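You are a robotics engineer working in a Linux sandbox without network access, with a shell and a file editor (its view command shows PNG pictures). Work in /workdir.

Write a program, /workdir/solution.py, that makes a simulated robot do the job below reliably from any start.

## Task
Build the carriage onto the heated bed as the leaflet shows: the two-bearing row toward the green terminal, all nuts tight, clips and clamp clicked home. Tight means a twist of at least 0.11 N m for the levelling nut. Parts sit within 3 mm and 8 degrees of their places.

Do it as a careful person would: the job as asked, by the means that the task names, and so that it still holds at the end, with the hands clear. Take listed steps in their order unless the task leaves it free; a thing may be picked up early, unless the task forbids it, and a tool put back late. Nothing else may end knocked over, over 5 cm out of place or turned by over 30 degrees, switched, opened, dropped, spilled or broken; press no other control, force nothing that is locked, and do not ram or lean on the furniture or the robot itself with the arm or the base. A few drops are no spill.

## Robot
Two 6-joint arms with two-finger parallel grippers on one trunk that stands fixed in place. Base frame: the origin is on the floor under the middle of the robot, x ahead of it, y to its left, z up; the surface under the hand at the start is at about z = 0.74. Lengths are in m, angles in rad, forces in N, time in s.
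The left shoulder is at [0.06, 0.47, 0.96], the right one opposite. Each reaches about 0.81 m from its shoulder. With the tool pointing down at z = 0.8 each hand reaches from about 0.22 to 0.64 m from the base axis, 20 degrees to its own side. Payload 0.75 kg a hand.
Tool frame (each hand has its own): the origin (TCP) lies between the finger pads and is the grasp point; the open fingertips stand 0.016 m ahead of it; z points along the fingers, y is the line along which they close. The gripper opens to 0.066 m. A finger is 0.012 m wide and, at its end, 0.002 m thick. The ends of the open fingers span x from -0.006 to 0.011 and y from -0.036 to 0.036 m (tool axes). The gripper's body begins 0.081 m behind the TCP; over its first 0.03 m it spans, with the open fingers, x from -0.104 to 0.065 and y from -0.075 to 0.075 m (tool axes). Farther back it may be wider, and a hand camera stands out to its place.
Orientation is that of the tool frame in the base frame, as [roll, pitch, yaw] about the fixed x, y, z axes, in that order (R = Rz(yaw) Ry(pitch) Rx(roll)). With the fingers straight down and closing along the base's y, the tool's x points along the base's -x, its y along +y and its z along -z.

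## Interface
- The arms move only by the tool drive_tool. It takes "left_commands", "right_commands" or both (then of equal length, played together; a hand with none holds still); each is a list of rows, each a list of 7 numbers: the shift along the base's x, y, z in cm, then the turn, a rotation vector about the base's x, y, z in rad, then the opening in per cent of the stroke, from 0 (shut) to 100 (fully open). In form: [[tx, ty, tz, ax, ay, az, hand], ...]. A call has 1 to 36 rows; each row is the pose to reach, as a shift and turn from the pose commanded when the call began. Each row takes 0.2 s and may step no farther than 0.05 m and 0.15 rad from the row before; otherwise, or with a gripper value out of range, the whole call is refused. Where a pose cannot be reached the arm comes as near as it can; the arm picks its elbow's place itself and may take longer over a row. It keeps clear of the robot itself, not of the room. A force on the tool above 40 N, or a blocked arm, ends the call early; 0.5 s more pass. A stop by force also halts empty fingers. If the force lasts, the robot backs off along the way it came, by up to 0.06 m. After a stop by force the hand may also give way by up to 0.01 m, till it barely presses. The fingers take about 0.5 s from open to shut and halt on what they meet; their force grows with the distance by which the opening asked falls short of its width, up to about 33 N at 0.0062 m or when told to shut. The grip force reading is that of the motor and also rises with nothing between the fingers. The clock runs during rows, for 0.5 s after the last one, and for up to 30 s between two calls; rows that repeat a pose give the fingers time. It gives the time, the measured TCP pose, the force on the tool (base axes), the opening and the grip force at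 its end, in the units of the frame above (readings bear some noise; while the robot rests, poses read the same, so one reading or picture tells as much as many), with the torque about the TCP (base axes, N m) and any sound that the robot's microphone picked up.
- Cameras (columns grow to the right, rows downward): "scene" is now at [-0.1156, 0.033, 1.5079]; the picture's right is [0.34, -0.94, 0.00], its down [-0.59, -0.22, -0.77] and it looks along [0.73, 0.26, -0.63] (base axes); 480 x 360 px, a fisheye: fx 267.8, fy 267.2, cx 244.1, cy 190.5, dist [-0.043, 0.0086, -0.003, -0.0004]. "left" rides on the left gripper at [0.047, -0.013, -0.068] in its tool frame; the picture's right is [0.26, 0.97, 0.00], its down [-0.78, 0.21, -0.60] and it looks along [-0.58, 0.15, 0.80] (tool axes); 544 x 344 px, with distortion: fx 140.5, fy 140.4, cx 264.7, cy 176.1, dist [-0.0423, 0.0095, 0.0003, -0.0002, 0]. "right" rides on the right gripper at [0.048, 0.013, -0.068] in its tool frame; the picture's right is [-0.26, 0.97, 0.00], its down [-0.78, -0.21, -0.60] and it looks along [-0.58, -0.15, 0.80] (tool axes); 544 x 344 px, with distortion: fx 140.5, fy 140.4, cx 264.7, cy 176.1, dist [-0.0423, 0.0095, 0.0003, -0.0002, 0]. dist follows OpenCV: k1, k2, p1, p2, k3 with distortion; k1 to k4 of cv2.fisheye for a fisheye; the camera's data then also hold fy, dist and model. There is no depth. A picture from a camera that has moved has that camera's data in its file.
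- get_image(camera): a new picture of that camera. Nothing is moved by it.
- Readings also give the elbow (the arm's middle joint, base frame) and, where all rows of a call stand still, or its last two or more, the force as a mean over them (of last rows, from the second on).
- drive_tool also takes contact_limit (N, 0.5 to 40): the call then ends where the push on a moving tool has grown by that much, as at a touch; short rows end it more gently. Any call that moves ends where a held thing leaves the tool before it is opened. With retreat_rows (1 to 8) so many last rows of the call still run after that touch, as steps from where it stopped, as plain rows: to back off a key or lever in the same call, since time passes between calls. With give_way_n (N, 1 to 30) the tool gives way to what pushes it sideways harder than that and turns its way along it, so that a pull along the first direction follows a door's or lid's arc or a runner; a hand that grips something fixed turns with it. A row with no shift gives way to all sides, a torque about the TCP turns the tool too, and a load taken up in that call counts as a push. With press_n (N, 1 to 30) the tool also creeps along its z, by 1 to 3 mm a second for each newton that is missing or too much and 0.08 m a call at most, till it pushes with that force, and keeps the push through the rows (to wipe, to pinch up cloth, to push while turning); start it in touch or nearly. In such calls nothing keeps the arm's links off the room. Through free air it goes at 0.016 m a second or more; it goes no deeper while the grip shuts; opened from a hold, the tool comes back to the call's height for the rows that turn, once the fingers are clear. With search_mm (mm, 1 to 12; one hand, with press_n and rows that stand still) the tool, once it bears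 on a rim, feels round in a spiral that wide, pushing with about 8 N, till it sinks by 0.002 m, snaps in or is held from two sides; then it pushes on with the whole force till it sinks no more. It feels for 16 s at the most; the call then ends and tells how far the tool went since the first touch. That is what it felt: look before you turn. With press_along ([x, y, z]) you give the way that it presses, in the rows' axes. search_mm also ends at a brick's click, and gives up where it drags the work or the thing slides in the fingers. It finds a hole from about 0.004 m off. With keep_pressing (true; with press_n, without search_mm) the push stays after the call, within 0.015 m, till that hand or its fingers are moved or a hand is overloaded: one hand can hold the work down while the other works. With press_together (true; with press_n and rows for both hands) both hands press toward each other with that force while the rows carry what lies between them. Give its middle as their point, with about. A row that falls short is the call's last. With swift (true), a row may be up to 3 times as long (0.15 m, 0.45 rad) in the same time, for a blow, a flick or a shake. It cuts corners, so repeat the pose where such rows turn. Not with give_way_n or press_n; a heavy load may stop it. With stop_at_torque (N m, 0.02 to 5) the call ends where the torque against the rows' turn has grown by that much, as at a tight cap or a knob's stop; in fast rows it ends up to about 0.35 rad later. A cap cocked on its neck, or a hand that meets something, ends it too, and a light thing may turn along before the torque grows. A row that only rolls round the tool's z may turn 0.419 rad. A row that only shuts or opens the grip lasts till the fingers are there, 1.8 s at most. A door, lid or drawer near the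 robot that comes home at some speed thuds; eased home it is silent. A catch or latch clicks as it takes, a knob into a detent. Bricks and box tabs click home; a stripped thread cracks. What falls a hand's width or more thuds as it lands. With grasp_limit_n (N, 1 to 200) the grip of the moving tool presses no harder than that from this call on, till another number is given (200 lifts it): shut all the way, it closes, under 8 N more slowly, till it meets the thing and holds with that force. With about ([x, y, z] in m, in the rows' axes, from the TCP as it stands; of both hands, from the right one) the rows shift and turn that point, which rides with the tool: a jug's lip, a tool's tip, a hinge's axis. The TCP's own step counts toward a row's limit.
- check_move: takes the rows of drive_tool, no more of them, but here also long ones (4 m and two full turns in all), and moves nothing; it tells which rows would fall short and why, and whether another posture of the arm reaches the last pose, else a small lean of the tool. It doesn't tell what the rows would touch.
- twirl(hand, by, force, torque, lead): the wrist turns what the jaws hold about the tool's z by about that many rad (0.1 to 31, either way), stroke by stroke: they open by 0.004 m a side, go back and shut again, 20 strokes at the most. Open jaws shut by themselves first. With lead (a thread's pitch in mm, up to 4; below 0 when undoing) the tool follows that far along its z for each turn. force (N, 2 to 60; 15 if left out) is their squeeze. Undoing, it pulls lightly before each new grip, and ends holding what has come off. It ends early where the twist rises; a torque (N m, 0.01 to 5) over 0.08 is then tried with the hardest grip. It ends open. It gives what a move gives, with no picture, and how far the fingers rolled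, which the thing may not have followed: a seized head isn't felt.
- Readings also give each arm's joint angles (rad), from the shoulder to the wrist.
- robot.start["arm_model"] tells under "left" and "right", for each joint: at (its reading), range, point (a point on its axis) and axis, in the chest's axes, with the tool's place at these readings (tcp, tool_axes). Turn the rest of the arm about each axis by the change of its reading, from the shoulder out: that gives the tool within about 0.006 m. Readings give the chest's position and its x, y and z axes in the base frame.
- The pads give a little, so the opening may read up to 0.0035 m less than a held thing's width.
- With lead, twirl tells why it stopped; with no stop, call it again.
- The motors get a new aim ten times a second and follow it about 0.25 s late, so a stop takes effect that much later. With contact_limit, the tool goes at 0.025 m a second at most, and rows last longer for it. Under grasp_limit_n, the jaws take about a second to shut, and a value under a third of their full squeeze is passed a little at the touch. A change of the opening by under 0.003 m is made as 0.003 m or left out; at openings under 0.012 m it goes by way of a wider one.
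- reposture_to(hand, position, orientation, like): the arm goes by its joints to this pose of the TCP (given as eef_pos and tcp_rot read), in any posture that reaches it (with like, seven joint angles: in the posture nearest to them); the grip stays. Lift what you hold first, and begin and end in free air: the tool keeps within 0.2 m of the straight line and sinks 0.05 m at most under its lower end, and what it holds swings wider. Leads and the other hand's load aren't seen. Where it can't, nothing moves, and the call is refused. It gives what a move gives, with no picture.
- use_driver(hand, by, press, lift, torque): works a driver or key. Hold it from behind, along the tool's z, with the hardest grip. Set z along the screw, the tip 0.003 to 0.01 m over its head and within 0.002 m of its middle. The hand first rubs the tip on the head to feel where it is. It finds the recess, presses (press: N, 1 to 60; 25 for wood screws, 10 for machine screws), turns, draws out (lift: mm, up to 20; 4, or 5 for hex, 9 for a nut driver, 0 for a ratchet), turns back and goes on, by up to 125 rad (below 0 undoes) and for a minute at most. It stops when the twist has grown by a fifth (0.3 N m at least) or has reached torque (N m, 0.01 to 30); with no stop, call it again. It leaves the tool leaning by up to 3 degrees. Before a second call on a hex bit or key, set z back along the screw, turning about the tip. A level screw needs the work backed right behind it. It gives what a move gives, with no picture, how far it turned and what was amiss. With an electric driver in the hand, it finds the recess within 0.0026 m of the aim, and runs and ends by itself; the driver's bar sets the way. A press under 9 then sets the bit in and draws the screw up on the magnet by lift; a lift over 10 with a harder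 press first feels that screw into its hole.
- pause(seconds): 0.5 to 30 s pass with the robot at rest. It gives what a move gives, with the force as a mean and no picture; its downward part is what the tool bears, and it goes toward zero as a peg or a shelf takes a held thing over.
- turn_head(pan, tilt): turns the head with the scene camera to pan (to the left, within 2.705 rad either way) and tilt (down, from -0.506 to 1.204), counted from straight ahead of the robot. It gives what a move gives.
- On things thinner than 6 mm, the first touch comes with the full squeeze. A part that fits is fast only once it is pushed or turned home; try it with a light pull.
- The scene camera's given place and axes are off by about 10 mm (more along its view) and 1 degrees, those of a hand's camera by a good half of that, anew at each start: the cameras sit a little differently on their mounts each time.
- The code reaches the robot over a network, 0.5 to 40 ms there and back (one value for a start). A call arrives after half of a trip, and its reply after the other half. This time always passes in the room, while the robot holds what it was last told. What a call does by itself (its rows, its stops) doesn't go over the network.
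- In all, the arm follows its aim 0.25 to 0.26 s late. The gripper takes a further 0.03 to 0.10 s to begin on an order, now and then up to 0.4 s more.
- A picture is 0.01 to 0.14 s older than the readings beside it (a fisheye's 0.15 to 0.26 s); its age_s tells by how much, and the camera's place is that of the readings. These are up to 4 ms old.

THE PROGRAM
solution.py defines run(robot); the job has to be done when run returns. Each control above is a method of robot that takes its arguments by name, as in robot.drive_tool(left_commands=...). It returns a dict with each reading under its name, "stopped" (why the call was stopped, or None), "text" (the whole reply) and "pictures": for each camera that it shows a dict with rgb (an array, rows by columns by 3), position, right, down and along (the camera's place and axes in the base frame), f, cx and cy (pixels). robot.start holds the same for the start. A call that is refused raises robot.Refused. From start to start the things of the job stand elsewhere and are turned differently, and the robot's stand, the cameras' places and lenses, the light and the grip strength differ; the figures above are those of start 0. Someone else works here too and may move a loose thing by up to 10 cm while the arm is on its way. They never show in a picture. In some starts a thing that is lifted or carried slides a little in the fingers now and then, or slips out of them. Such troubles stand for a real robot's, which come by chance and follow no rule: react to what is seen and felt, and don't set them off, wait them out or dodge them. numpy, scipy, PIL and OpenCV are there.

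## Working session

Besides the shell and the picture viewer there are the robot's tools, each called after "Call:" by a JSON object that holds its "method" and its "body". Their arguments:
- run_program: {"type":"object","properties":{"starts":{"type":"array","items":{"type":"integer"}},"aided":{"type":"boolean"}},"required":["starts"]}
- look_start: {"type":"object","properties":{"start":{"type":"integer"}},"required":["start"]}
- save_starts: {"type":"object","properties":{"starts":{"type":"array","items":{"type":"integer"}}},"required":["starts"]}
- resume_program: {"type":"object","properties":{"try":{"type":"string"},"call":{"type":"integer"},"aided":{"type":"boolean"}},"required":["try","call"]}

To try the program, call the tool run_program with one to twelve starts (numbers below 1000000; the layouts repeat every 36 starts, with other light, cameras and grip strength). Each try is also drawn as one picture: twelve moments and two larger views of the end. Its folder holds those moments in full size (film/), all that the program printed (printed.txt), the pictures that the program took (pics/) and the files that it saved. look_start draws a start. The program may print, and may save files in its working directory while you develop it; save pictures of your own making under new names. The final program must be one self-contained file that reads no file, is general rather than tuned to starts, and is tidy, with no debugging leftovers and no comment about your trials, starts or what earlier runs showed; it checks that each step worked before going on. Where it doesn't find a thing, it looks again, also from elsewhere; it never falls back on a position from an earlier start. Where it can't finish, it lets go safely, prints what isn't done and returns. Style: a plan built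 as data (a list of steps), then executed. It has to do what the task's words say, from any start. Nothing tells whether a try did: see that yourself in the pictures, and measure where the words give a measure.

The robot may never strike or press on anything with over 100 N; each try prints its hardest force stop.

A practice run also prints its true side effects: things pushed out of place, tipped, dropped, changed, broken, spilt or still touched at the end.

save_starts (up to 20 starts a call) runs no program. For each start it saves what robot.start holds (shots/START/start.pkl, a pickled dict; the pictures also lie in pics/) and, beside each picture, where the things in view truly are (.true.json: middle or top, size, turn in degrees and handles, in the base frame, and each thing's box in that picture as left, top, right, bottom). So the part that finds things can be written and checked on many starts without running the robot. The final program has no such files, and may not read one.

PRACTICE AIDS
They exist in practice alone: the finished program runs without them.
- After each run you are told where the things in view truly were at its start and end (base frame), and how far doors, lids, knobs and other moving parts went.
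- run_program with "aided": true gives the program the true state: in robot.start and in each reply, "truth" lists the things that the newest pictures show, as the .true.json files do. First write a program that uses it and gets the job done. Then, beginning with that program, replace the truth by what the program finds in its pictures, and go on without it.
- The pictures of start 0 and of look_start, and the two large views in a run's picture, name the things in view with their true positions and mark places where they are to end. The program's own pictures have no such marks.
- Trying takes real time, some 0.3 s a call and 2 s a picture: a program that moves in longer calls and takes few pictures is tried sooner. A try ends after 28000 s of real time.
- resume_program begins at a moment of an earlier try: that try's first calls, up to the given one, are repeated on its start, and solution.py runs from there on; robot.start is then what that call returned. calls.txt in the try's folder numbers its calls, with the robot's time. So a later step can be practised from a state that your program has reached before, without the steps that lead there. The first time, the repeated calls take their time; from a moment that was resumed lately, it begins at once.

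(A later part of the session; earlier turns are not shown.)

Call:
{"method": "run_program", "body": {"starts": [166,167,168,169,170,171,172,173,174,175,176,177], "aided": false}}

```text
start 166: the program ran to its end; ended at 1270 s after 767 calls; force stops 0; side effects: none; picture: runs/065_start166/film.png
truly, at the start (base frame, m): heated bed middle [0.528, -0.031, 0.76], turned -91.0 degrees; carriage plate middle [0.509, 0.201, 0.762], turned -106.0 degrees; silicone spacer middle [0.398, -0.136, 0.749], turned 143.0 degrees; silicone spacer middle [0.373, 0.245, 0.749], turned 49.0 degrees; silicone spacer middle [0.432, -0.152, 0.749], turned -175.0 degrees; silicone spacer middle [0.653, -0.088, 0.749], turned -14.0 degrees; linear bearing middle [0.34, -0.234, 0.752], turned 179.0 degrees; linear bearing middle [0.38, -0.235, 0.752], turned 179.0 degrees; linear bearing middle [0.42, -0.236, 0.752], turned 179.0 degrees; levelling nut middle [0.366, -0.074, 0.748], turned -116.0 degrees; levelling nut middle [0.566, -0.232, 0.748], turned -85.0 degrees; levelling nut middle [0.517, -0.32, 0.748], turned -95.0 degrees; levelling nut middle [0.659, -0.336, 0.748], turned -77.0 degrees; bearing clip middle [0.508, -0.175, 0.747], turned 36.0 degrees; bearing clip middle [0.315, 0.007, 0.747], turned 9.0 degrees; bearing clip middle [0.4, -0.333, 0.747], turned -93.0 degrees
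truly, at the end (base frame, m): heated bed middle [0.376, 0.015, 0.76], turned -94.0 degrees; carriage plate middle [0.375, 0.015, 0.77], turned -94.0 degrees; silicone spacer middle [0.3, -0.05, 0.753], turned 162.0 degrees; silicone spacer middle [0.311, 0.09, 0.753], turned 20.0 degrees; silicone spacer middle [0.439, -0.06, 0.753], turned -28.0 degrees; silicone spacer middle [0.451, 0.079, 0.753], turned 46.0 degrees; linear bearing middle [0.407, 0.041, 0.777], turned -4.0 degrees; linear bearing middle [0.345, 0.018, 0.777], turned 173.0 degrees; linear bearing middle [0.402, -0.016, 0.777], turned 174.0 degrees; levelling nut middle [0.311, 0.09, 0.774], turned 59.0 degrees; levelling nut middle [0.3, -0.05, 0.774], turned 72.0 degrees; levelling nut middle [0.44, -0.06, 0.774], turned -82.0 degrees; levelling nut middle [0.451, 0.079, 0.774], turned -32.0 degrees; bearing clip middle [0.407, 0.042, 0.778], turned -95.0 degrees; bearing clip middle [0.402, -0.016, 0.778], turned 86.0 degrees; bearing clip middle [0.345, 0.018, 0.778], turned -94.0 degrees
The carriage is built.

start 167: the program ran to its end; ended at 1357 s after 782 calls; force stops 0; side effects: none; picture: runs/065_start167/film.png
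truly, at the start (base frame, m): heated bed middle [0.541, -0.013, 0.76], turned -88.0 degrees; carriage plate middle [0.533, 0.194, 0.762], turned -96.0 degrees; silicone spacer middle [0.388, 0.064, 0.749], turned -58.0 degrees; silicone spacer middle [0.322, 0.23, 0.749], turned 174.0 degrees; silicone spacer middle [0.404, 0.178, 0.749], turned 78.0 degrees; silicone spacer middle [0.419, -0.063, 0.749], turned 35.0 degrees; linear bearing middle [0.328, -0.113, 0.752], turned 170.0 degrees; linear bearing middle [0.367, -0.12, 0.752], turned 170.0 degrees; linear bearing middle [0.406, -0.128, 0.752], turned 170.0 degrees; levelling nut middle [0.479, -0.268, 0.748], turned 96.0 degrees; levelling nut middle [0.336, -0.3, 0.748], turned 162.0 degrees; levelling nut middle [0.446, -0.206, 0.748], turned 109.0 degrees; levelling nut middle [0.67, -0.293, 0.748], turned 15.0 degrees; bearing clip middle [0.389, 0.005, 0.747], turned -49.0 degrees; bearing clip middle [0.374, -0.222, 0.747], turned 24.0 degrees; bearing clip middle [0.3, 0.134, 0.747], turned 121.0 degrees
truly, at the end (base frame, m): heated bed middle [0.375, 0.03, 0.76], turned -104.0 degrees; carriage plate middle [0.375, 0.031, 0.77], turned -104.0 degrees; silicone spacer middle [0.324, 0.116, 0.753], turned -56.0 degrees; silicone spacer middle [0.289, -0.02, 0.753], turned -63.0 degrees; linear bearing middle [0.397, -0.005, 0.777], turned -14.0 degrees; linear bearing middle [0.345, 0.039, 0.777], turned -14.0 degrees; linear bearing middle [0.411, 0.051, 0.777], turned 166.0 degrees; levelling nut middle [0.29, -0.02, 0.774], turned 62.0 degrees; levelling nut middle [0.46, 0.081, 0.774], turned -24.0 degrees; levelling nut middle [0.425, -0.055, 0.774], turned -62.0 degrees; levelling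 nut middle [0.325, 0.116, 0.774], turned 91.0 degrees; bearing clip middle [0.411, 0.052, 0.778], turned -104.0 degrees; bearing clip middle [0.397, -0.005, 0.778], turned -104.0 degrees; bearing clip middle [0.346, 0.038, 0.778], turned 76.0 degrees; belt clamp middle [0.375, 0.031, 0.775], turned -104.0 degrees; orange terminal block middle [0.355, -0.375, 0.75], turned -97.0 degrees
The carriage is built.

start 168: the program ran to its end; ended at 2093 s after 1203 calls; force stops 0; side effects: none; picture: runs/065_start168/film.png
truly, at the start (base frame, m): heated bed middle [0.594, 0.066, 0.76], turned -14.0 degrees; carriage plate middle [0.622, 0.292, 0.762], turned -101.0 degrees; silicone spacer middle [0.394, 0.307, 0.749], turned -24.0 degrees; silicone spacer middle [0.383, 0.034, 0.749], turned 92.0 degrees; silicone spacer middle [0.402, 0.235, 0.749], turned 155.0 degrees; silicone spacer middle [0.343, 0.253, 0.749], turned 72.0 degrees; linear bearing middle [0.427, -0.127, 0.752], turned 173.0 degrees; linear bearing middle [0.467, -0.132, 0.752], turned 173.0 degrees; linear bearing middle [0.506, -0.137, 0.752], turned 173.0 degrees; levelling nut middle [0.417, -0.016, 0.748], turned -171.0 degrees; levelling nut middle [0.452, -0.219, 0.748], turned 84.0 degrees; levelling nut middle [0.624, -0.22, 0.748], turned 174.0 degrees; levelling nut middle [0.62, -0.091, 0.748], turned -160.0 degrees; bearing clip middle [0.437, 0.333, 0.747], turned -30.0 degrees; bearing clip middle [0.603, -0.154, 0.747], turned 19.0 degrees; bearing clip middle [0.489, 0.259, 0.747], turned -129.0 degrees
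truly, at the end (base frame, m): heated bed middle [0.408, 0.008, 0.76], turned -15.0 degrees; carriage plate middle [0.408, 0.008, 0.77], turned -15.0 degrees; silicone spacer middle [0.323, -0.042, 0.753], turned 164.0 degrees; silicone spacer middle [0.458, -0.078, 0.753], turned -101.0 degrees; linear bearing middle [0.4, -0.021, 0.777], turned -103.0 degrees; linear bearing middle [0.387, 0.045, 0.777], turned 75.0 degrees; linear bearing middle [0.443, 0.03, 0.777], turned 75.0 degrees; levelling nut middle [0.359, 0.093, 0.774], turned 125.0 degrees; levelling nut middle [0.323, -0.042, 0.774], turned -4.0 degrees; levelling nut middle [0.458, -0.078, 0.774], turned 109.0 degrees; levelling nut middle [0.494, 0.057, 0.774], turned 167.0 degrees; bearing clip middle [0.444, 0.03, 0.778], turned 165.0 degrees; bearing clip middle [0.387, 0.045, 0.778], turned 165.0 degrees; bearing clip middle [0.4, -0.021, 0.778], turned 165.0 degrees; belt clamp middle [0.408, 0.008, 0.775], turned 164.0 degrees; green terminal block middle [0.405, -0.335, 0.75], turned -82.0 degrees
put on nut 4: a nut does not sit on its seat
lay in bearing 3: no way was found to move a bearing
lay in bearing 3: no way was found to move a bearing
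lay in bearing 3: no way was found to move a bearing
lay in bearing 3: no way was found to move a bearing
lay in bearing 3: no way was found to move a bearing
The carriage is built.

start 169: the program ran to its end; ended at 1550 s after 875 calls; force stops 0; side effects: none; picture: runs/065_start169/film.png
truly, at the start (base frame, m): heated bed middle [0.521, -0.008, 0.76], turned -119.0 degrees; carriage plate middle [0.551, 0.224, 0.762], turned -88.0 degrees; silicone spacer middle [0.377, 0.277, 0.749], turned -64.0 degrees; silicone spacer middle [0.363, 0.2, 0.749], turned -112.0 degrees; silicone spacer middle [0.327, 0.138, 0.749], turned 69.0 degrees; silicone spacer middle [0.425, 0.213, 0.749], turned 51.0 degrees; linear bearing middle [0.326, -0.199, 0.752], turned 179.0 degrees; linear bearing middle [0.366, -0.2, 0.752], turned 179.0 degrees; linear bearing middle [0.406, -0.201, 0.752], turned 179.0 degrees; levelling nut middle [0.404, -0.274, 0.748], turned -158.0 degrees; levelling nut middle [0.482, -0.217, 0.748], turned 171.0 degrees; levelling nut middle [0.707, -0.223, 0.748], turned -20.0 degrees; levelling nut middle [0.642, -0.202, 0.748], turned -159.0 degrees; bearing clip middle [0.369, -0.004, 0.747], turned 8.0 degrees; bearing clip middle [0.33, -0.129, 0.747], turned -49.0 degrees; bearing clip middle [0.368, 0.123, 0.747], turned -5.0 degrees
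truly, at the end (base frame, m): heated bed middle [0.381, 0.004, 0.76], turned -91.0 degrees; carriage plate middle [0.38, 0.005, 0.77], turned -91.0 degrees; silicone spacer middle [0.453, 0.073, 0.753], turned 69.0 degrees; silicone spacer middle [0.312, 0.076, 0.753], turned -135.0 degrees; silicone spacer middle [0.449, -0.068, 0.753], turned -23.0 degrees; silicone spacer middle [0.31, -0.064, 0.753], turned -175.0 degrees; linear bearing middle [0.411, 0.033, 0.777], turned -1.0 degrees; linear bearing middle [0.409, -0.025, 0.777], turned -1.0 degrees; linear bearing middle [0.35, 0.005, 0.777], turned -2.0 degrees; levelling nut middle [0.313, 0.076, 0.774], turned -9.0 degrees; levelling nut middle [0.449, -0.068, 0.774], turned -65.0 degrees; levelling nut middle [0.453, 0.072, 0.774], turned -55.0 degrees; levelling nut middle [0.309, -0.064, 0.774], turned 11.0 degrees; bearing clip middle [0.35, 0.006, 0.778], turned -92.0 degrees; bearing clip middle [0.411, 0.033, 0.778], turned -92.0 degrees; bearing clip middle [0.41, -0.025, 0.778], turned 89.0 degrees
lay in bearing 3: a bearing did not go onto its seat
The carriage is built.

start 170: the program ran to its end; ended at 1896 s after 1078 calls; force stops 0; side effects: none; picture: runs/065_start170/film.png
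truly, at the start (base frame, m): heated bed middle [0.49, -0.035, 0.76], turned -90.0 degrees; carriage plate middle [0.547, 0.185, 0.762], turned -88.0 degrees; silicone spacer middle [0.274, -0.032, 0.749], turned -54.0 degrees; silicone spacer middle [0.337, 0.235, 0.749], turned 33.0 degrees; silicone spacer middle [0.634, 0.049, 0.749], turned -78.0 degrees; silicone spacer middle [0.303, -0.122, 0.749], turned 46.0 degrees; linear bearing middle [0.384, -0.198, 0.752], turned 158.0 degrees; linear bearing middle [0.421, -0.213, 0.752], turned 158.0 degrees; linear bearing middle [0.458, -0.228, 0.752], turned 158.0 degrees; levelling nut middle [0.325, -0.011, 0.748], turned 73.0 degrees; levelling nut middle [0.599, -0.208, 0.748], turned -46.0 degrees; levelling nut middle [0.497, -0.291, 0.748], turned 14.0 degrees; levelling nut middle [0.301, -0.27, 0.748], turned 27.0 degrees; bearing clip middle [0.317, 0.056, 0.747], turned -62.0 degrees; bearing clip middle [0.431, 0.14, 0.747], turned -171.0 degrees; bearing clip middle [0.356, -0.104, 0.747], turned -90.0 degrees
truly, at the end (base frame, m): heated bed middle [0.389, 0.003, 0.76], turned -90.0 degrees; carriage plate middle [0.388, 0.004, 0.77], turned -90.0 degrees; silicone spacer middle [0.458, 0.073, 0.753], turned -99.0 degrees; silicone spacer middle [0.319, 0.073, 0.753], turned 49.0 degrees; silicone spacer middle [0.319, -0.067, 0.753], turned 46.0 degrees; linear bearing middle [0.418, 0.033, 0.777], turned 0.0 degrees; linear bearing middle [0.358, 0.004, 0.777], turned 180.0 degrees; linear bearing middle [0.418, -0.026, 0.777], turned 180.0 degrees; levelling nut middle [0.459, 0.073, 0.774], turned -81.0 degrees; levelling nut middle [0.459, -0.067, 0.774], turned -23.0 degrees; levelling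 nut middle [0.319, -0.067, 0.774], turned -9.0 degrees; levelling nut middle [0.319, 0.073, 0.774], turned 165.0 degrees; bearing clip middle [0.418, -0.025, 0.778], turned 90.0 degrees; bearing clip middle [0.358, 0.004, 0.778], turned 90.0 degrees; bearing clip middle [0.418, 0.033, 0.778], turned -90.0 degrees; belt clamp middle [0.388, 0.004, 0.775], turned 90.0 degrees
put on spacer 4: the spacer is not in the fingers as it should be
put on spacer 4: a spacer is no longer where it was
put on the plate: stopped in row 5 (left hand): the held thing left the tool; the commanded pose is now the measured one
The carriage is built.

start 171: the program ran to its end; ended at 11 s after 14 calls; force stops 0; side effects: none; picture: runs/065_start171/film.png
truly, at the start (base frame, m): heated bed middle [0.478, -0.066, 0.76], turned -88.0 degrees; carriage plate middle [0.512, 0.148, 0.762], turned -93.0 degrees; silicone spacer middle [0.29, 0.108, 0.749], turned -97.0 degrees; silicone spacer middle [0.386, 0.173, 0.749], turned -115.0 degrees; silicone spacer middle [0.353, -0.022, 0.749], turned 127.0 degrees; silicone spacer middle [0.366, 0.133, 0.749], turned 70.0 degrees; linear bearing middle [0.314, -0.286, 0.752], turned 163.0 degrees; linear bearing middle [0.352, -0.298, 0.752], turned 163.0 degrees; linear bearing middle [0.391, -0.309, 0.752], turned 163.0 degrees; levelling nut middle [0.285, -0.145, 0.748], turned -113.0 degrees; levelling nut middle [0.511, -0.359, 0.748], turned -87.0 degrees; levelling nut middle [0.469, -0.238, 0.748], turned -85.0 degrees; levelling nut middle [0.451, -0.373, 0.748], turned 12.0 degrees; bearing clip middle [0.292, 0.012, 0.747], turned -26.0 degrees; bearing clip middle [0.356, -0.221, 0.747],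 turned 100.0 degrees; belt clamp middle [0.294, -0.055, 0.746], turned -61.0 degrees
truly, at the end (base frame, m): heated bed middle [0.478, -0.066, 0.76], turned -88.0 degrees; carriage plate middle [0.512, 0.148, 0.762], turned -93.0 degrees; silicone spacer middle [0.29, 0.108, 0.749], turned -97.0 degrees; silicone spacer middle [0.386, 0.173, 0.749], turned -115.0 degrees; silicone spacer middle [0.353, -0.022, 0.749], turned 127.0 degrees; silicone spacer middle [0.366, 0.133, 0.749], turned 70.0 degrees; linear bearing middle [0.314, -0.286, 0.752], turned 163.0 degrees; linear bearing middle [0.352, -0.298, 0.752], turned 163.0 degrees; linear bearing middle [0.391, -0.309, 0.752], turned 163.0 degrees; levelling nut middle [0.285, -0.145, 0.748], turned -113.0 degrees; levelling nut middle [0.511, -0.359, 0.748], turned -87.0 degrees; levelling nut middle [0.469, -0.238, 0.748], turned -85.0 degrees; levelling nut middle [0.451, -0.373, 0.748], turned 12.0 degrees; bearing clip middle [0.292, 0.012, 0.747], turned -26.0 degrees; bearing clip middle [0.356, -0.221, 0.747], turned 100.0 degrees; belt clamp middle [0.294, -0.055, 0.746], turned -61.0 degrees
look over the table: 'NoneType' object is not subscriptable
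look over the table: 'NoneType' object is not subscriptable
look over the table: 'NoneType' object is not subscriptable
look over the table: 'NoneType' object is not subscriptable
look over the table: 'NoneType' object is not subscriptable
look over the table: 'NoneType' object is not subscriptable
The hands could not be taken away: 'NoneType' object is not subscriptable
Not done: look over the table; draw the bed within reach; clear the bed of stray parts; put on spacer 1; put on spacer 2; put on spacer 3; put on spacer 4; put on the plate; put on nut 1; put on nut 2; put on nut 3; put on nut 4; tighten nut 1; tighten nut 3; tighten nut 2; tighten nut 4; lay in bearing 1; lay in bearing 2; lay in bearing 3; click home clip 1; click home clip 2; click home clip 3; click home the belt clamp; check the carriage

start 172: the program ran to its end; ended at 1399 s after 802 calls; force stops 0; side effects: none; picture: runs/065_start172/film.png
truly, at the start (base frame, m): heated bed middle [0.501, 0.034, 0.76], turned -87.0 degrees; carriage plate middle [0.46, 0.26, 0.762], turned -90.0 degrees; silicone spacer middle [0.28, -0.064, 0.749], turned 130.0 degrees; silicone spacer middle [0.263, 0.245, 0.749], turned -119.0 degrees; silicone spacer middle [0.305, 0.257, 0.749], turned 127.0 degrees; silicone spacer middle [0.373, -0.004, 0.749], turned 78.0 degrees; linear bearing middle [0.42, -0.21, 0.752], turned -176.0 degrees; linear bearing middle [0.46, -0.207, 0.752], turned -176.0 degrees; linear bearing middle [0.5, -0.204, 0.752], turned -176.0 degrees; levelling nut middle [0.326, -0.223, 0.748], turned 87.0 degrees; levelling nut middle [0.283, -0.118, 0.748], turned 160.0 degrees; levelling nut middle [0.357, -0.086, 0.748], turned 162.0 degrees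; levelling nut middle [0.549, -0.129, 0.748], turned -23.0 degrees; bearing clip middle [0.27, 0.121, 0.747], turned -99.0 degrees; bearing clip middle [0.332, 0.094, 0.747], turned -31.0 degrees; bearing clip middle [0.641, -0.206, 0.747], turned 79.0 degrees
truly, at the end (base frame, m): heated bed middle [0.381, -0.002, 0.76], turned -91.0 degrees; carriage plate middle [0.382, -0.003, 0.77], turned -91.0 degrees; silicone spacer middle [0.313, 0.07, 0.753], turned 126.0 degrees; silicone spacer middle [0.31, -0.07, 0.753], turned -126.0 degrees; linear bearing middle [0.412, 0.025, 0.777], turned -1.0 degrees; linear bearing middle [0.411, -0.031, 0.777], turned -1.0 degrees; linear bearing middle [0.351, -0.003, 0.777], turned -1.0 degrees; levelling nut middle [0.45, -0.074, 0.774], turned -91.0 degrees; levelling nut middle [0.453, 0.066, 0.774], turned 115.0 degrees; levelling nut middle [0.313, 0.069, 0.774], turned -47.0 degrees; levelling nut middle [0.31, -0.071, 0.774], turned 85.0 degrees; bearing clip middle [0.352, -0.002, 0.778], turned 89.0 degrees; bearing clip middle [0.411, -0.032, 0.778], turned 89.0 degrees; bearing clip middle [0.412, 0.026, 0.778], turned -91.0 degrees; belt clamp middle [0.382, -0.003, 0.775], turned 89.0 degrees; green terminal block middle [0.305, -0.385, 0.75], turned -82.0 degrees
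The carriage is built.

start 173: the program ran to its end; ended at 1328 s after 793 calls; force stops 0; side effects: none; picture: runs/065_start173/film.png
truly, at the start (base frame, m): heated bed middle [0.513, 0.016, 0.76], turned -89.0 degrees; carriage plate middle [0.516, 0.239, 0.762], turned -110.0 degrees; silicone spacer middle [0.321, 0.201, 0.749], turned 13.0 degrees; silicone spacer middle [0.378, 0.274, 0.749], turned 100.0 degrees; silicone spacer middle [0.371, 0.175, 0.749], turned 69.0 degrees; silicone spacer middle [0.319, 0.273, 0.749], turned -17.0 degrees; linear bearing middle [0.304, -0.198, 0.752], turned 173.0 degrees; linear bearing middle [0.344, -0.203, 0.752], turned 173.0 degrees; linear bearing middle [0.384, -0.208, 0.752], turned 173.0 degrees; levelling nut middle [0.303, 0.128, 0.748], turned 121.0 degrees; levelling nut middle [0.299, -0.274, 0.748], turned 167.0 degrees; levelling nut middle [0.454, -0.259, 0.748], turned 69.0 degrees; levelling nut middle [0.469, -0.187, 0.748], turned 113.0 degrees; bearing clip middle [0.492, -0.13, 0.747], turned -83.0 degrees; bearing clip middle [0.35, 0.048, 0.747], turned -43.0 degrees; bearing clip middle [0.34, -0.139, 0.747], turned -118.0 degrees
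truly, at the end (base frame, m): heated bed middle [0.382, 0.012, 0.76], turned -89.0 degrees; carriage plate middle [0.383, 0.013, 0.77], turned -89.0 degrees; silicone spacer middle [0.312, 0.081, 0.753], turned 18.0 degrees; silicone spacer middle [0.313, -0.058, 0.753], turned -125.0 degrees; linear bearing middle [0.413, 0.042, 0.777], turned 1.0 degrees; linear bearing middle [0.354, 0.012, 0.777], turned 1.0 degrees; linear bearing middle [0.414, -0.016, 0.777], turned 1.0 degrees; levelling nut middle [0.452, 0.083, 0.774], turned -124.0 degrees; levelling nut middle [0.312, 0.081, 0.774], turned -36.0 degrees; levelling nut middle [0.313, -0.059, 0.774], turned 43.0 degrees; levelling nut middle [0.453, -0.057, 0.774], turned -165.0 degrees; bearing clip middle [0.413, 0.042, 0.778], turned -90.0 degrees; bearing clip middle [0.413, -0.016, 0.778], turned -89.0 degrees; bearing clip middle [0.353, 0.012, 0.778], turned -89.0 degrees; belt clamp middle [0.383, 0.013, 0.775], turned 90.0 degrees; green terminal block middle [0.305, -0.385, 0.75], turned -82.0 degrees
The carriage is built.

start 174: the program ran to its end; ended at 2462 s after 1438 calls; force stops 0; side effects: none; picture: runs/065_start174/film.png
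truly, at the start (base frame, m): heated bed middle [0.521, -0.013, 0.76], turned 88.0 degrees; carriage plate middle [0.511, 0.205, 0.762], turned -80.0 degrees; silicone spacer middle [0.319, 0.098, 0.749], turned 56.0 degrees; silicone spacer middle [0.267, 0.219, 0.749], turned 69.0 degrees; silicone spacer middle [0.268, 0.007, 0.749], turned -85.0 degrees; silicone spacer middle [0.369, 0.066, 0.749], turned 124.0 degrees; linear bearing middle [0.384, -0.166, 0.752], turned 152.0 degrees; linear bearing middle [0.42, -0.184, 0.752], turned 152.0 degrees; linear bearing middle [0.455, -0.203, 0.752], turned 152.0 degrees; levelling nut middle [0.528, -0.324, 0.748], turned 2.0 degrees; levelling nut middle [0.289, -0.259, 0.748], turned 37.0 degrees; levelling nut middle [0.56, -0.173, 0.748], turned -82.0 degrees; levelling nut middle [0.593, -0.312, 0.748], turned 66.0 degrees; bearing clip middle [0.369, 0.213, 0.747], turned -19.0 degrees; bearing clip middle [0.382, 0.014, 0.747], turned -88.0 degrees; bearing clip middle [0.638, -0.146, 0.747], turned 16.0 degrees
truly, at the end (base frame, m): heated bed middle [0.385, 0.016, 0.76], turned 83.0 degrees; carriage plate middle [0.385, 0.016, 0.77], turned 83.0 degrees; silicone spacer middle [0.324, 0.095, 0.753], turned 92.0 degrees; silicone spacer middle [0.307, -0.044, 0.753], turned -164.0 degrees; silicone spacer middle [0.445, -0.062, 0.753], turned -1.0 degrees; linear bearing middle [0.352, -0.01, 0.777], turned 173.0 degrees; linear bearing middle [0.359, 0.048, 0.777], turned -7.0 degrees; linear bearing middle [0.415, 0.013, 0.777], turned -7.0 degrees; levelling nut middle [0.445, -0.062, 0.774], turned 63.0 degrees; levelling nut middle [0.463, 0.077, 0.774], turned 175.0 degrees; levelling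 nut middle [0.306, -0.045, 0.774], turned 74.0 degrees; levelling nut middle [0.324, 0.094, 0.774], turned 90.0 degrees; bearing clip middle [0.415, 0.012, 0.778], turned 83.0 degrees; bearing clip middle [0.352, -0.009, 0.778], turned 83.0 degrees; bearing clip middle [0.359, 0.048, 0.778], turned -97.0 degrees; belt clamp middle [0.385, 0.016, 0.775], turned 83.0 degrees
put on the plate: stopped in row 7 (left hand): the held thing left the tool; the commanded pose is now the measured one
put on the plate: stopped in row 9 (left hand): the held thing left the tool; the commanded pose is now the measured one
put on the plate: stopped in row 6 (left hand): the held thing left the tool; the commanded pose is now the measured one
clear the bed of stray parts: stopped in row 5 (left hand): the held thing left the tool; the commanded pose is now the measured one
The carriage is built.

start 175: the program ran to its end; ended at 1297 s after 775 calls; force stops 0; side effects: none; picture: runs/065_start175/film.png
truly, at the start (base frame, m): heated bed middle [0.522, 0.035, 0.76], turned -93.0 degrees; carriage plate middle [0.518, 0.276, 0.762], turned -90.0 degrees; silicone spacer middle [0.381, 0.135, 0.749], turned 12.0 degrees; silicone spacer middle [0.319, 0.012, 0.749], turned -32.0 degrees; silicone spacer middle [0.41, 0.294, 0.749], turned 81.0 degrees; silicone spacer middle [0.34, 0.305, 0.749], turned -147.0 degrees; linear bearing middle [0.325, -0.162, 0.752], turned -161.0 degrees; linear bearing middle [0.363, -0.149, 0.752], turned -161.0 degrees; linear bearing middle [0.401, -0.136, 0.752], turned -161.0 degrees; levelling nut middle [0.63, -0.101, 0.748], turned -172.0 degrees; levelling nut middle [0.55, -0.208, 0.748], turned -56.0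 degrees; levelling nut middle [0.43, -0.252, 0.748], turned 48.0 degrees; levelling nut middle [0.348, -0.234, 0.748], turned 91.0 degrees; bearing clip middle [0.358, -0.079, 0.747], turned -13.0 degrees; bearing clip middle [0.306, 0.095, 0.747], turned -108.0 degrees; bearing clip middle [0.493, -0.197, 0.747], turned -172.0 degrees
truly, at the end (base frame, m): heated bed middle [0.379, 0.009, 0.76], turned -98.0 degrees; carriage plate middle [0.379, 0.009, 0.77], turned -98.0 degrees; silicone spacer middle [0.318, 0.088, 0.753], turned 24.0 degrees; silicone spacer middle [0.3, -0.05, 0.753], turned 138.0 degrees; silicone spacer middle [0.438, -0.069, 0.753], turned 4.0 degrees; linear bearing middle [0.404, -0.024, 0.777], turned -8.0 degrees; linear bearing middle [0.348, 0.014, 0.777], turned -8.0 degrees; linear bearing middle [0.413, 0.035, 0.777], turned -8.0 degrees; levelling nut middle [0.457, 0.069, 0.774], turned 149.0 degrees; levelling nut middle [0.438, -0.07, 0.774], turned -20.0 degrees; levelling nut middle [0.319, 0.088, 0.774], turned -93.0 degrees; levelling nut middle [0.3, -0.051, 0.774], turned 55.0 degrees; bearing clip middle [0.349, 0.013, 0.778], turned -97.0 degrees; bearing clip middle [0.404, -0.023, 0.778], turned 83.0 degrees; bearing clip middle [0.412, 0.034, 0.778], turned -98.0 degrees; belt clamp middle [0.379, 0.009, 0.775], turned -96.0 degrees
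The carriage is built.

start 176: the program ran to its end; ended at 1463 s after 838 calls; force stops 0; side effects: none; picture: runs/065_start176/film.png
truly, at the start (base frame, m): heated bed middle [0.486, 0.026, 0.76], turned -100.0 degrees; carriage plate middle [0.52, 0.252, 0.762], turned -90.0 degrees; silicone spacer middle [0.393, -0.104, 0.749], turned -117.0 degrees; silicone spacer middle [0.353, 0.212, 0.749], turned 129.0 degrees; silicone spacer middle [0.292, -0.023, 0.749], turned 49.0 degrees; silicone spacer middle [0.314, 0.212, 0.749], turned -6.0 degrees; linear bearing middle [0.329, -0.169, 0.752], turned 173.0 degrees; linear bearing middle [0.369, -0.174, 0.752], turned 173.0 degrees; linear bearing middle [0.409, -0.179, 0.752], turned 173.0 degrees; levelling nut middle [0.631, -0.238, 0.748], turned 65.0 degrees; levelling nut middle [0.442, -0.272, 0.748], turned 23.0 degrees; levelling nut middle [0.505, -0.15, 0.748], turned 158.0 degrees; levelling nut middle [0.58, -0.12, 0.748], turned -160.0 degrees; bearing clip middle [0.325, -0.235, 0.747], turned 111.0 degrees; bearing clip middle [0.515, -0.264, 0.747], turned -8.0 degrees; bearing clip middle [0.573, -0.221, 0.747], turned -86.0 degrees
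truly, at the end (base frame, m): heated bed middle [0.37, 0.039, 0.76], turned -100.0 degrees; carriage plate middle [0.37, 0.039, 0.77], turned -100.0 degrees; silicone spacer middle [0.427, -0.042, 0.753], turned 8.0 degrees; silicone spacer middle [0.313, 0.12, 0.753], turned 122.0 degrees; silicone spacer middle [0.289, -0.019, 0.753], turned 63.0 degrees; silicone spacer middle [0.451, 0.096, 0.753], turned 62.0 degrees; linear bearing middle [0.34, 0.044, 0.777], turned -9.0 degrees; linear bearing middle [0.404, 0.063, 0.777], turned 170.0 degrees; linear bearing middle [0.394, 0.006, 0.777], turned -9.0 degrees; levelling nut middle [0.313, 0.12, 0.774], turned 113.0 degrees; levelling nut middle [0.289, -0.018, 0.774], turned -11.0 degrees; levelling nut middle [0.427, -0.042, 0.774], turned 85.0 degrees; levelling nut middle [0.451, 0.096, 0.774], turned 158.0 degrees; bearing clip middle [0.394, 0.006, 0.778], turned -100.0 degrees; bearing clip middle [0.34, 0.044, 0.778], turned -100.0 degrees; bearing clip middle [0.404, 0.063, 0.778], turned -100.0 degrees
draw the bed within reach: a spacer is no longer where it was
The carriage is built.

start 177: the program ran to its end; ended at 1305 s after 767 calls; force stops 0; side effects: none; picture: runs/065_start177/film.png
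truly, at the start (base frame, m): heated bed middle [0.56, 0.023, 0.76], turned -95.0 degrees; carriage plate middle [0.566, 0.275, 0.762], turned -91.0 degrees; silicone spacer middle [0.411, 0.196, 0.749], turned 98.0 degrees; silicone spacer middle [0.32, 0.019, 0.749], turned -94.0 degrees; silicone spacer middle [0.328, 0.197, 0.749], turned 28.0 degrees; silicone spacer middle [0.4, 0.297, 0.749], turned 77.0 degrees; linear bearing middle [0.315, -0.166, 0.752], turned -162.0 degrees; linear bearing middle [0.353, -0.154, 0.752], turned -162.0 degrees; linear bearing middle [0.391, -0.141, 0.752], turned -162.0 degrees; levelling nut middle [0.601, -0.196, 0.748], turned 88.0 degrees; levelling nut middle [0.515, -0.236, 0.748], turned 119.0 degrees; levelling nut middle [0.414, -0.054, 0.748], turned 69.0 degrees; levelling nut middle [0.386, -0.226, 0.748], turned -6.0 degrees; bearing clip middle [0.317, 0.116, 0.747], turned 97.0 degrees; bearing clip middle [0.392, -0.287, 0.747], turned 26.0 degrees; bearing clip middle [0.665, -0.233, 0.747], turned 25.0 degrees
truly, at the end (base frame, m): heated bed middle [0.375, 0.028, 0.76], turned -99.0 degrees; carriage plate middle [0.374, 0.028, 0.77], turned -99.0 degrees; silicone spacer middle [0.316, 0.109, 0.753], turned 90.0 degrees; silicone spacer middle [0.454, 0.087, 0.753], turned 76.0 degrees; silicone spacer middle [0.295, -0.03, 0.753], turned 126.0 degrees; silicone spacer middle [0.432, -0.051, 0.753], turned -160.0 degrees; linear bearing middle [0.344, 0.033, 0.777], turned -9.0 degrees; linear bearing middle [0.4, -0.006, 0.777], turned -9.0 degrees; linear bearing middle [0.409, 0.052, 0.777], turned -9.0 degrees; levelling nut middle [0.317, 0.109, 0.774], turned 94.0 degrees; levelling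 nut middle [0.294, -0.03, 0.774], turned 78.0 degrees; levelling nut middle [0.432, -0.052, 0.774], turned 142.0 degrees; levelling nut middle [0.455, 0.086, 0.774], turned 103.0 degrees; bearing clip middle [0.399, -0.005, 0.778], turned 81.0 degrees; bearing clip middle [0.409, 0.052, 0.778], turned -100.0 degrees; bearing clip middle [0.345, 0.033, 0.778], turned -99.0 degrees
The carriage is built.
```

```bash
cd /workdir && cat runs/065_start171/calls.txt | cut -c1-260; ls runs/065_start171 runs/065_start171/pics; cat src/d_arm.py
```

```text
1 1.9 s drive_tool
2 2.7 s reposture_to
3 3.4 s drive_tool
4 4.1 s reposture_to
5 4.8 s drive_tool
6 5.5 s reposture_to
7 6.2 s drive_tool
8 7.0 s reposture_to
9 7.7 s drive_tool
10 8.4 s reposture_to
11 9.1 s drive_tool
12 9.8 s reposture_to
13 10.5 s drive_tool
14 11.2 s reposture_to
runs/065_start171:
calls.txt
film
film.png
pics
printed.txt
solution.py

runs/065_start171/pics:
000_left.json
000_left.png
000_right.json
000_right.png
000_scene.json
000_scene.png
# ---------------------------------------------------------------- moving an arm

STROKE = 0.066
TRAVEL = TABLE + 0.095                                       # the tool's height on its way over the table
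PLAY = np.array([3.5, 12.0, 8.0, 2.0, 3.0, 5.5]) * 1e-3      # half of each joint's dead band
STIFFNESS = np.array([43, 125, 110, 78, 37, 10.4])
ROLL = np.eye(6)[5]
TIP = np.array([0.003, 0, 0.016])
FINGER = np.array([[16, -3, 9, 2], [0, -11, 11, 8], [-20, -18, 15, 16.5], [-48, -26, 26, 25], [-76, -28, 28, 30]])
BODY = np.concatenate([cloud(prism(rectangle(*block[:4]), *block[4:]), 12) for block in (
    (-28, 28, -75, 75, -110, -76), (20, 62, -25, 25, -110, -70),
    (-120, -20, -46, 46, -140, -94), (-40, 40, -40, 40, -240, -110))])
BULGES = np.array([*product((-0.12,), (-0.046, 0.046), (-0.14, -0.094)), (0, 0, -0.08), (0, 0, -HAND)])
AHEAD = np.array([0.157] * 4 + [0.248, 0.225])               # the least x that the robot's own body leaves to each


def finger(opening, sign):
    """Points on a finger in the tool's frame; FINGER holds z, least x, greatest x and thickness in mm."""
    z = np.arange(16, -77, -4.0)
    x0, x1, thick = (np.interp(-z, -FINGER[:, 0], FINGER[:, i]) for i in (1, 2, 3))
    return np.concatenate([np.c_[x0 + a * (x1 - x0), sign * (500 * opening + b * thick), z]
                           for a in (0, 0.25, 0.5, 0.75, 1) for b in (0, 1)]) / 1000


def fingers(*openings):
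    return np.concatenate([finger(opening, sign) for opening in openings for sign in (-1, 1)])


class Trouble(Exception):
    """A step did not work out."""


def jacobian(side, q):
    here = forward(side, q).p
    return np.array([forward(side, q + 1e-6 * e).p - here for e in np.eye(6)]).T / 1e-6


def sag(q):
    """How far its own weight pulls each joint off its aim."""
    fore = rot_y(q[1] + q[2])
    wrist = fore @ rot_z(q[3])
    hand = wrist @ rot_y(q[4]) @ rot_z(q[5])
    along, across = np.cross(UP, hand[:, 2]), np.cross(UP, hand[:, 0])
    return 1e-3 * np.array([0, 27.1 * np.sin(q[1] + 0.196) + 4.0 * fore[0, 2], 9.4 * fore[0, 2] + 1.5 * along[1],
                            (6.4 * along + 2.1 * across) @ fore[:, 2], (4.4 * along + 1.5 * across) @ wrist[:, 1],
                            -16.5 * across @ hand[:, 2]])


def margin_of(q):
    """How far the joints stay from their limits and the wrist from lying straight; negative if out of reach."""
    if q is None:
        return -1.0
    return min((np.minimum(q - JOINT_LOW, JOINT_HIGH - q) * [1, 2.5, 1, 1, 1, 1]).min(), q[4] - 0.25)


def drive(robot, aims, **options):
    """Send joint aims, a list for each arm, as the rows of one call."""
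    reply = robot.drive_tool(**{arm.side + "_commands": arm.rows(aims[arm]) for arm in aims}, **options)
    for arm in aims:
        arm.take(reply)
        arm.aim = aims[arm][-1].copy()
        if "is now the measured one" in reply["text"]:
            arm.aim, arm.play, arm.adrift = arm.joints.copy(), np.clip(sag(arm.joints), -PLAY, PLAY), True
    if "out of reach" in reply["text"]: say("   !! short", robot.n, [l[:170] for l in reply["text"].splitlines() if "out of reach" in l], [mm(a.pose.p) for a in aims])  #D
    if reply["stopped"] or reply.get("heard"): say("   !", robot.n, reply["stopped"], reply.get("heard"), "is now the measured one" in reply["text"])  #D
    if reply["stopped"]:
        raise Trouble(reply["stopped"])


class Arm:
    """One arm, steered in true poses through its calibration and the sag and play of its joints."""

    def __init__(self, robot, side):
        self.robot, self.side, self.sign = robot, side, np.sign(SHOULDER[side][1])
        self.rig = Calibration(side, robot.start["pictures"][side], read_pose(robot.start, side))
        self.opening, self.play, self.bias = STROKE, np.zeros(6), np.zeros(6)
        self.load, self.hold, self.sounds, self.adrift = None, None, "", True
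        self.trying, self.failed = [], []
        self.take(robot.start)
        self.aim = inverse(side, Pose(forward(side, self.joints - sag(self.joints)).p, DOWN))

    def take(self, reply):
        self.posture = list(reply[self.side + "_joint angles"])
        q = inverse(self.side, read_pose(reply, self.side))
        if q is None:
            mirror = -self.sign
            q = np.array(self.posture)[[0, 1, 3, 4, 5, 6]] * [mirror, 1, 1, mirror, 1, mirror]
        self.joints, self.width = q, reply[self.side + "_width"]
        self.force = np.array(reply[self.side + "_ft_force"])
        self.twist = -np.dot(reply[self.side + "_ft_torque"], self.pose.R[:, 2])
        self.sounds += str(reply.get("heard") or "")

    @property
    def pose(self):
        return self.rig.tool(self.joints)

    @property
    def clicked(self):
        """Whether a part was heard to click home, and not to pop out after that."""
        return max(map(self.sounds.rfind, ("snap", "click"))) > self.sounds.rfind("pop")

    def outward(self, point):
        d = point - SHOULDER[self.side]
        return np.arctan2(d[1], d[0])

    def slack(self, pose):
        return margin_of(self.rig.joints_for(pose))

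    def strain(self, pose):
        """How awkward it is to come down from the travel height to this pose."""
        q = self.rig.joints_for(pose)
        slack = margin_of(q) if margin_of(q) < 0.06 else min(margin_of(q), self.slack(above(pose)))
        room = ((pose @ BULGES)[:, 0] - AHEAD).min()
        if slack < 0.06 or room < 0:
            return np.inf
        failures = sum(norm(pose.p - bad.p) < 0.015 and np.abs(pose.R - bad.R).max() < 0.3 for bad in self.failed)
        return 4 * max(0, 0.4 - slack) ** 2 + 0.08 * q[3] ** 2 + 25 * max(0, 0.015 - room) + 0.6 * failures

    def joints_for(self, pose):
        q = self.rig.joints_for(pose)
        if q is None:
            raise Trouble("a pose is out of reach")
        return q

    def rows(self, aims):
        start, poses = forward(self.side, self.aim), [forward(self.side, q) for q in aims]
        return [[*(100 * (pose.p - start.p)), *vector_of(pose.R @ start.R.T).round(7),
                 100 * min(1.0, self.opening / STROKE)] for pose in poses]

    def drive(self, aims, **options):
        drive(self.robot, {self: aims}, **options)

    def anchor(self):
        """Rows count from the pose last commanded, which a stop leaves unknown: command one outright."""
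        pose = forward(self.side, self.aim)
        angles = Rotation.from_matrix(pose.R).as_euler("xyz")
        self.take(self.robot.reposture_to(hand=self.side, position=pose.p.tolist(), orientation=angles.tolist(),
                                          like=self.posture))
        self.adrift = False

    def route(self, start, goal, step):
        """Joint values along a straight line with an even turn and lean; failing that, by the joints, kept aloft."""
        first, last = self.rig.joints_for(start), self.joints_for(goal)
        first = self.joints if first is None else first
        a, b = (Rotation.from_matrix(pose.R @ DOWN).as_euler("ZYX") for pose in (start, goal))
        short = wrap(b[0] - a[0])
        for turn in (short, short - np.sign(short) * 2 * np.pi):
            change = np.r_[turn, (b - a)[1:]]
            count = int(max(1, np.ceil(norm(goal.p - start.p) / step), np.ceil(norm(change) / 0.11)))
            path = [self.rig.joints_for(Pose(start.p + s * (goal.p - start.p),
                                             Rotation.from_euler("ZYX", a + s * change).as_matrix() @ DOWN))
                    for s in np.arange(1, count + 1) / count]
            needed = min(0.02, margin_of(first), margin_of(last)) - 0.001
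            if all(margin_of(q) > needed for q in path) and np.abs(np.diff([first] + path, axis=0)).max() < 0.7:
                return path
        shape = np.r_[BODY, fingers(self.opening), self.hold @ self.load.kind.points if self.load else BODY]
        floor = min((pose @ shape)[:, 2].min() for pose in (start, goal))
        path = list(np.linspace(first, last, int(np.abs(last - first).sum() / 0.11) + 2)[1:])
        for i, pose in enumerate(map(self.rig.tool, path[:-1])):
            lifted = self.rig.joints_for(pose.raised(max(0, floor - (pose @ shape)[:, 2].min())))
            path[i] = lifted if margin_of(lifted) > 0 and np.abs(lifted - path[i]).max() < 0.7 else path[i]
        say("   joint route", self.side, first, last)  #D
        return path

    def aims(self, path):
        """The aims that lead along joint values, taking up each joint's play where it turns back."""
        here, aims = self.aim + sag(self.aim) - self.play, [self.aim]
        for q in path:
            self.play, here = np.clip(self.play + 6 * (q - here), -PLAY, PLAY), q
            aim = q - sag(q) + self.play
            a, b = forward(self.side, aims[-1]), forward(self.side, aim)
            rows = int(max(norm(b.p - a.p) / 0.04, norm(vector_of(b.R @ a.R.T)) / 0.135)) + 1
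            aims += list(np.linspace(aims[-1], aim, rows + 1)[1:])
        return aims[1:]

    def follow(self, path, rest=0):
        aims = self.aims(path)
        aims += aims[-1:] * rest
        for i in range(0, len(aims), 36):
            self.drive(aims[i:i + 36])

    def move(self, *goals, step=0.03, rest=0):
        """Through free air along straight lines."""
        path, start = [], self.pose
        for goal in goals:
            if norm(goal.p - start.p) + norm(vector_of(goal.R @ start.R.T)) > 1e-4:
                path, start = path + self.route(start, goal, step), goal
        self.follow(path or [self.joints], rest)

    def travel(self, goal, **options):
        """Up to the travel height, across, and down."""
        here = above(self.pose)
        self.move(here if self.slack(here) > -0.05 else here.shifted(-0.02 * heading(self.outward(here.p))),
                  above(goal), goal, **options)

    def dip(self, goal, run_up=0.008):
        """Come down on the goal, each joint from the same side every time."""
        heights = np.r_[run_up + 0.006, np.linspace(run_up, 0, int(np.ceil(run_up / 0.006)) + 1)]
        path = [self.joints_for(goal.raised(h)) + self.bias for h in heights]
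        path[0] = path[0] - [0.008, 0, 0.01 * np.sign(path[-1][2] - path[-2][2]), 0.006, 0, 0.01]
        here, over = self.pose, self.rig.tool(path[0])
        rise = [self.joints_for(here.raised(over.p[2] - here.p[2]))] if here.p[2] < over.p[2] - 0.003 else []
        self.follow(rise + self.route(self.rig.tool(rise[0]) if rise else here, over, 0.03) + path)

    def rehearse(self, goal, times=1):
        """Dip in free air to learn the bias that the next dips have to make up for."""
        self.bias = np.zeros(6)
        for i in range(times):
            self.dip(goal)
            self.bias = self.bias + np.clip(self.joints_for(goal) - self.joints, -0.04, 0.04) / (i + 1)

    def come_down(self, goal, run_up, within):
        """Dip, and dip again until the tool is that near the goal; gives False if something is in the way."""
        unloaded, self.trying = self.force[2], [goal]
        for again in range(3):
            self.dip(goal, 0.008 if again else run_up)
            show(self, goal, "down")  #D
            miss = self.pose.p - goal.p
            if norm(miss) < within or miss[2] > 0.009 or miss[2] > 0.004 and self.force[2] > unloaded + 5:
                break
            self.bias = self.bias + 0.7 * np.clip(self.joints_for(goal) - self.joints, -0.03, 0.03)
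        return miss[2] < 0.004 and norm(miss) < 0.007

    def lower(self, goal):
        """Go on from a dip in a straight line."""
        here = self.rig.tool(self.aim + sag(self.aim) - self.play - self.bias)
        self.follow([q + self.bias for q in self.route(here, goal, 0.005)])

    def press(self, force):
        """Lean down on what is touched by about that much more."""
        harder = jacobian(self.side, self.joints).T @ (-0.6 * force * UP) / STIFFNESS
        self.drive([self.aim + harder / 2, self.aim + harder])

    def relax(self, play=0.0):
        """Aim at where the arm is, so that it no longer presses."""
        if self.adrift:
            return
        self.play = play * self.play
        aim = self.joints - sag(self.joints) + self.play
        self.drive(list(np.linspace(self.aim, aim, int(np.abs(aim - self.aim).sum() / 0.08) + 2)[1:]))

    def roll(self, angle, **options):
        """Turn the last joint alone, to that angle."""
        by = angle - self.aim[5]
        self.drive(list(np.linspace(self.aim, self.aim + by * ROLL, int(abs(by) / 0.41) + 2)[1:]), **options)

    def grip(self, opening, force=200):
        self.opening = opening
        self.drive([self.aim], grasp_limit_n=force)
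        return self.width

    def look(self, mat=None):
        picture = self.robot.get_image(camera=self.side)["pictures"][self.side]
        shot = Shot(picture, self.rig.camera(self.joints), self.joints)
        for sign in (-1, 1):
            shot.hide(self.pose @ finger(self.width, sign))
        if mat:
            shot.balance(mat)
        return shot


def above(pose):
    return pose.raised(max(0, TRAVEL - pose.p[2]))
```

View /workdir/runs/065_start171/film.png

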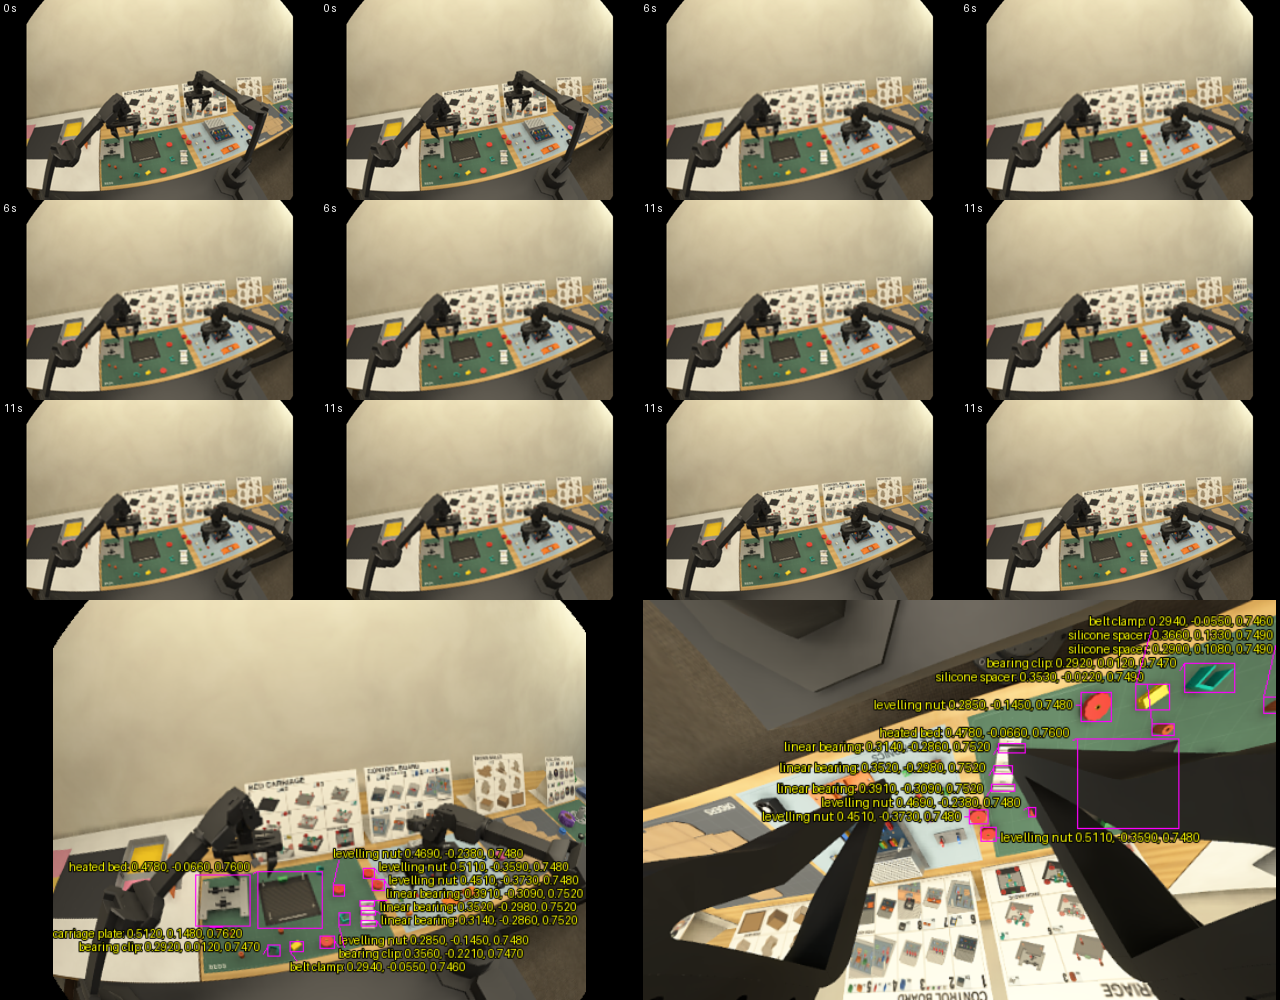

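Call:
{"method": "save_starts", "body": {"starts": [171]}}

```text
shots/171: start.pkl, pics/000_scene.true.json, pics/000_right.true.json, pics/000_left.true.json
```

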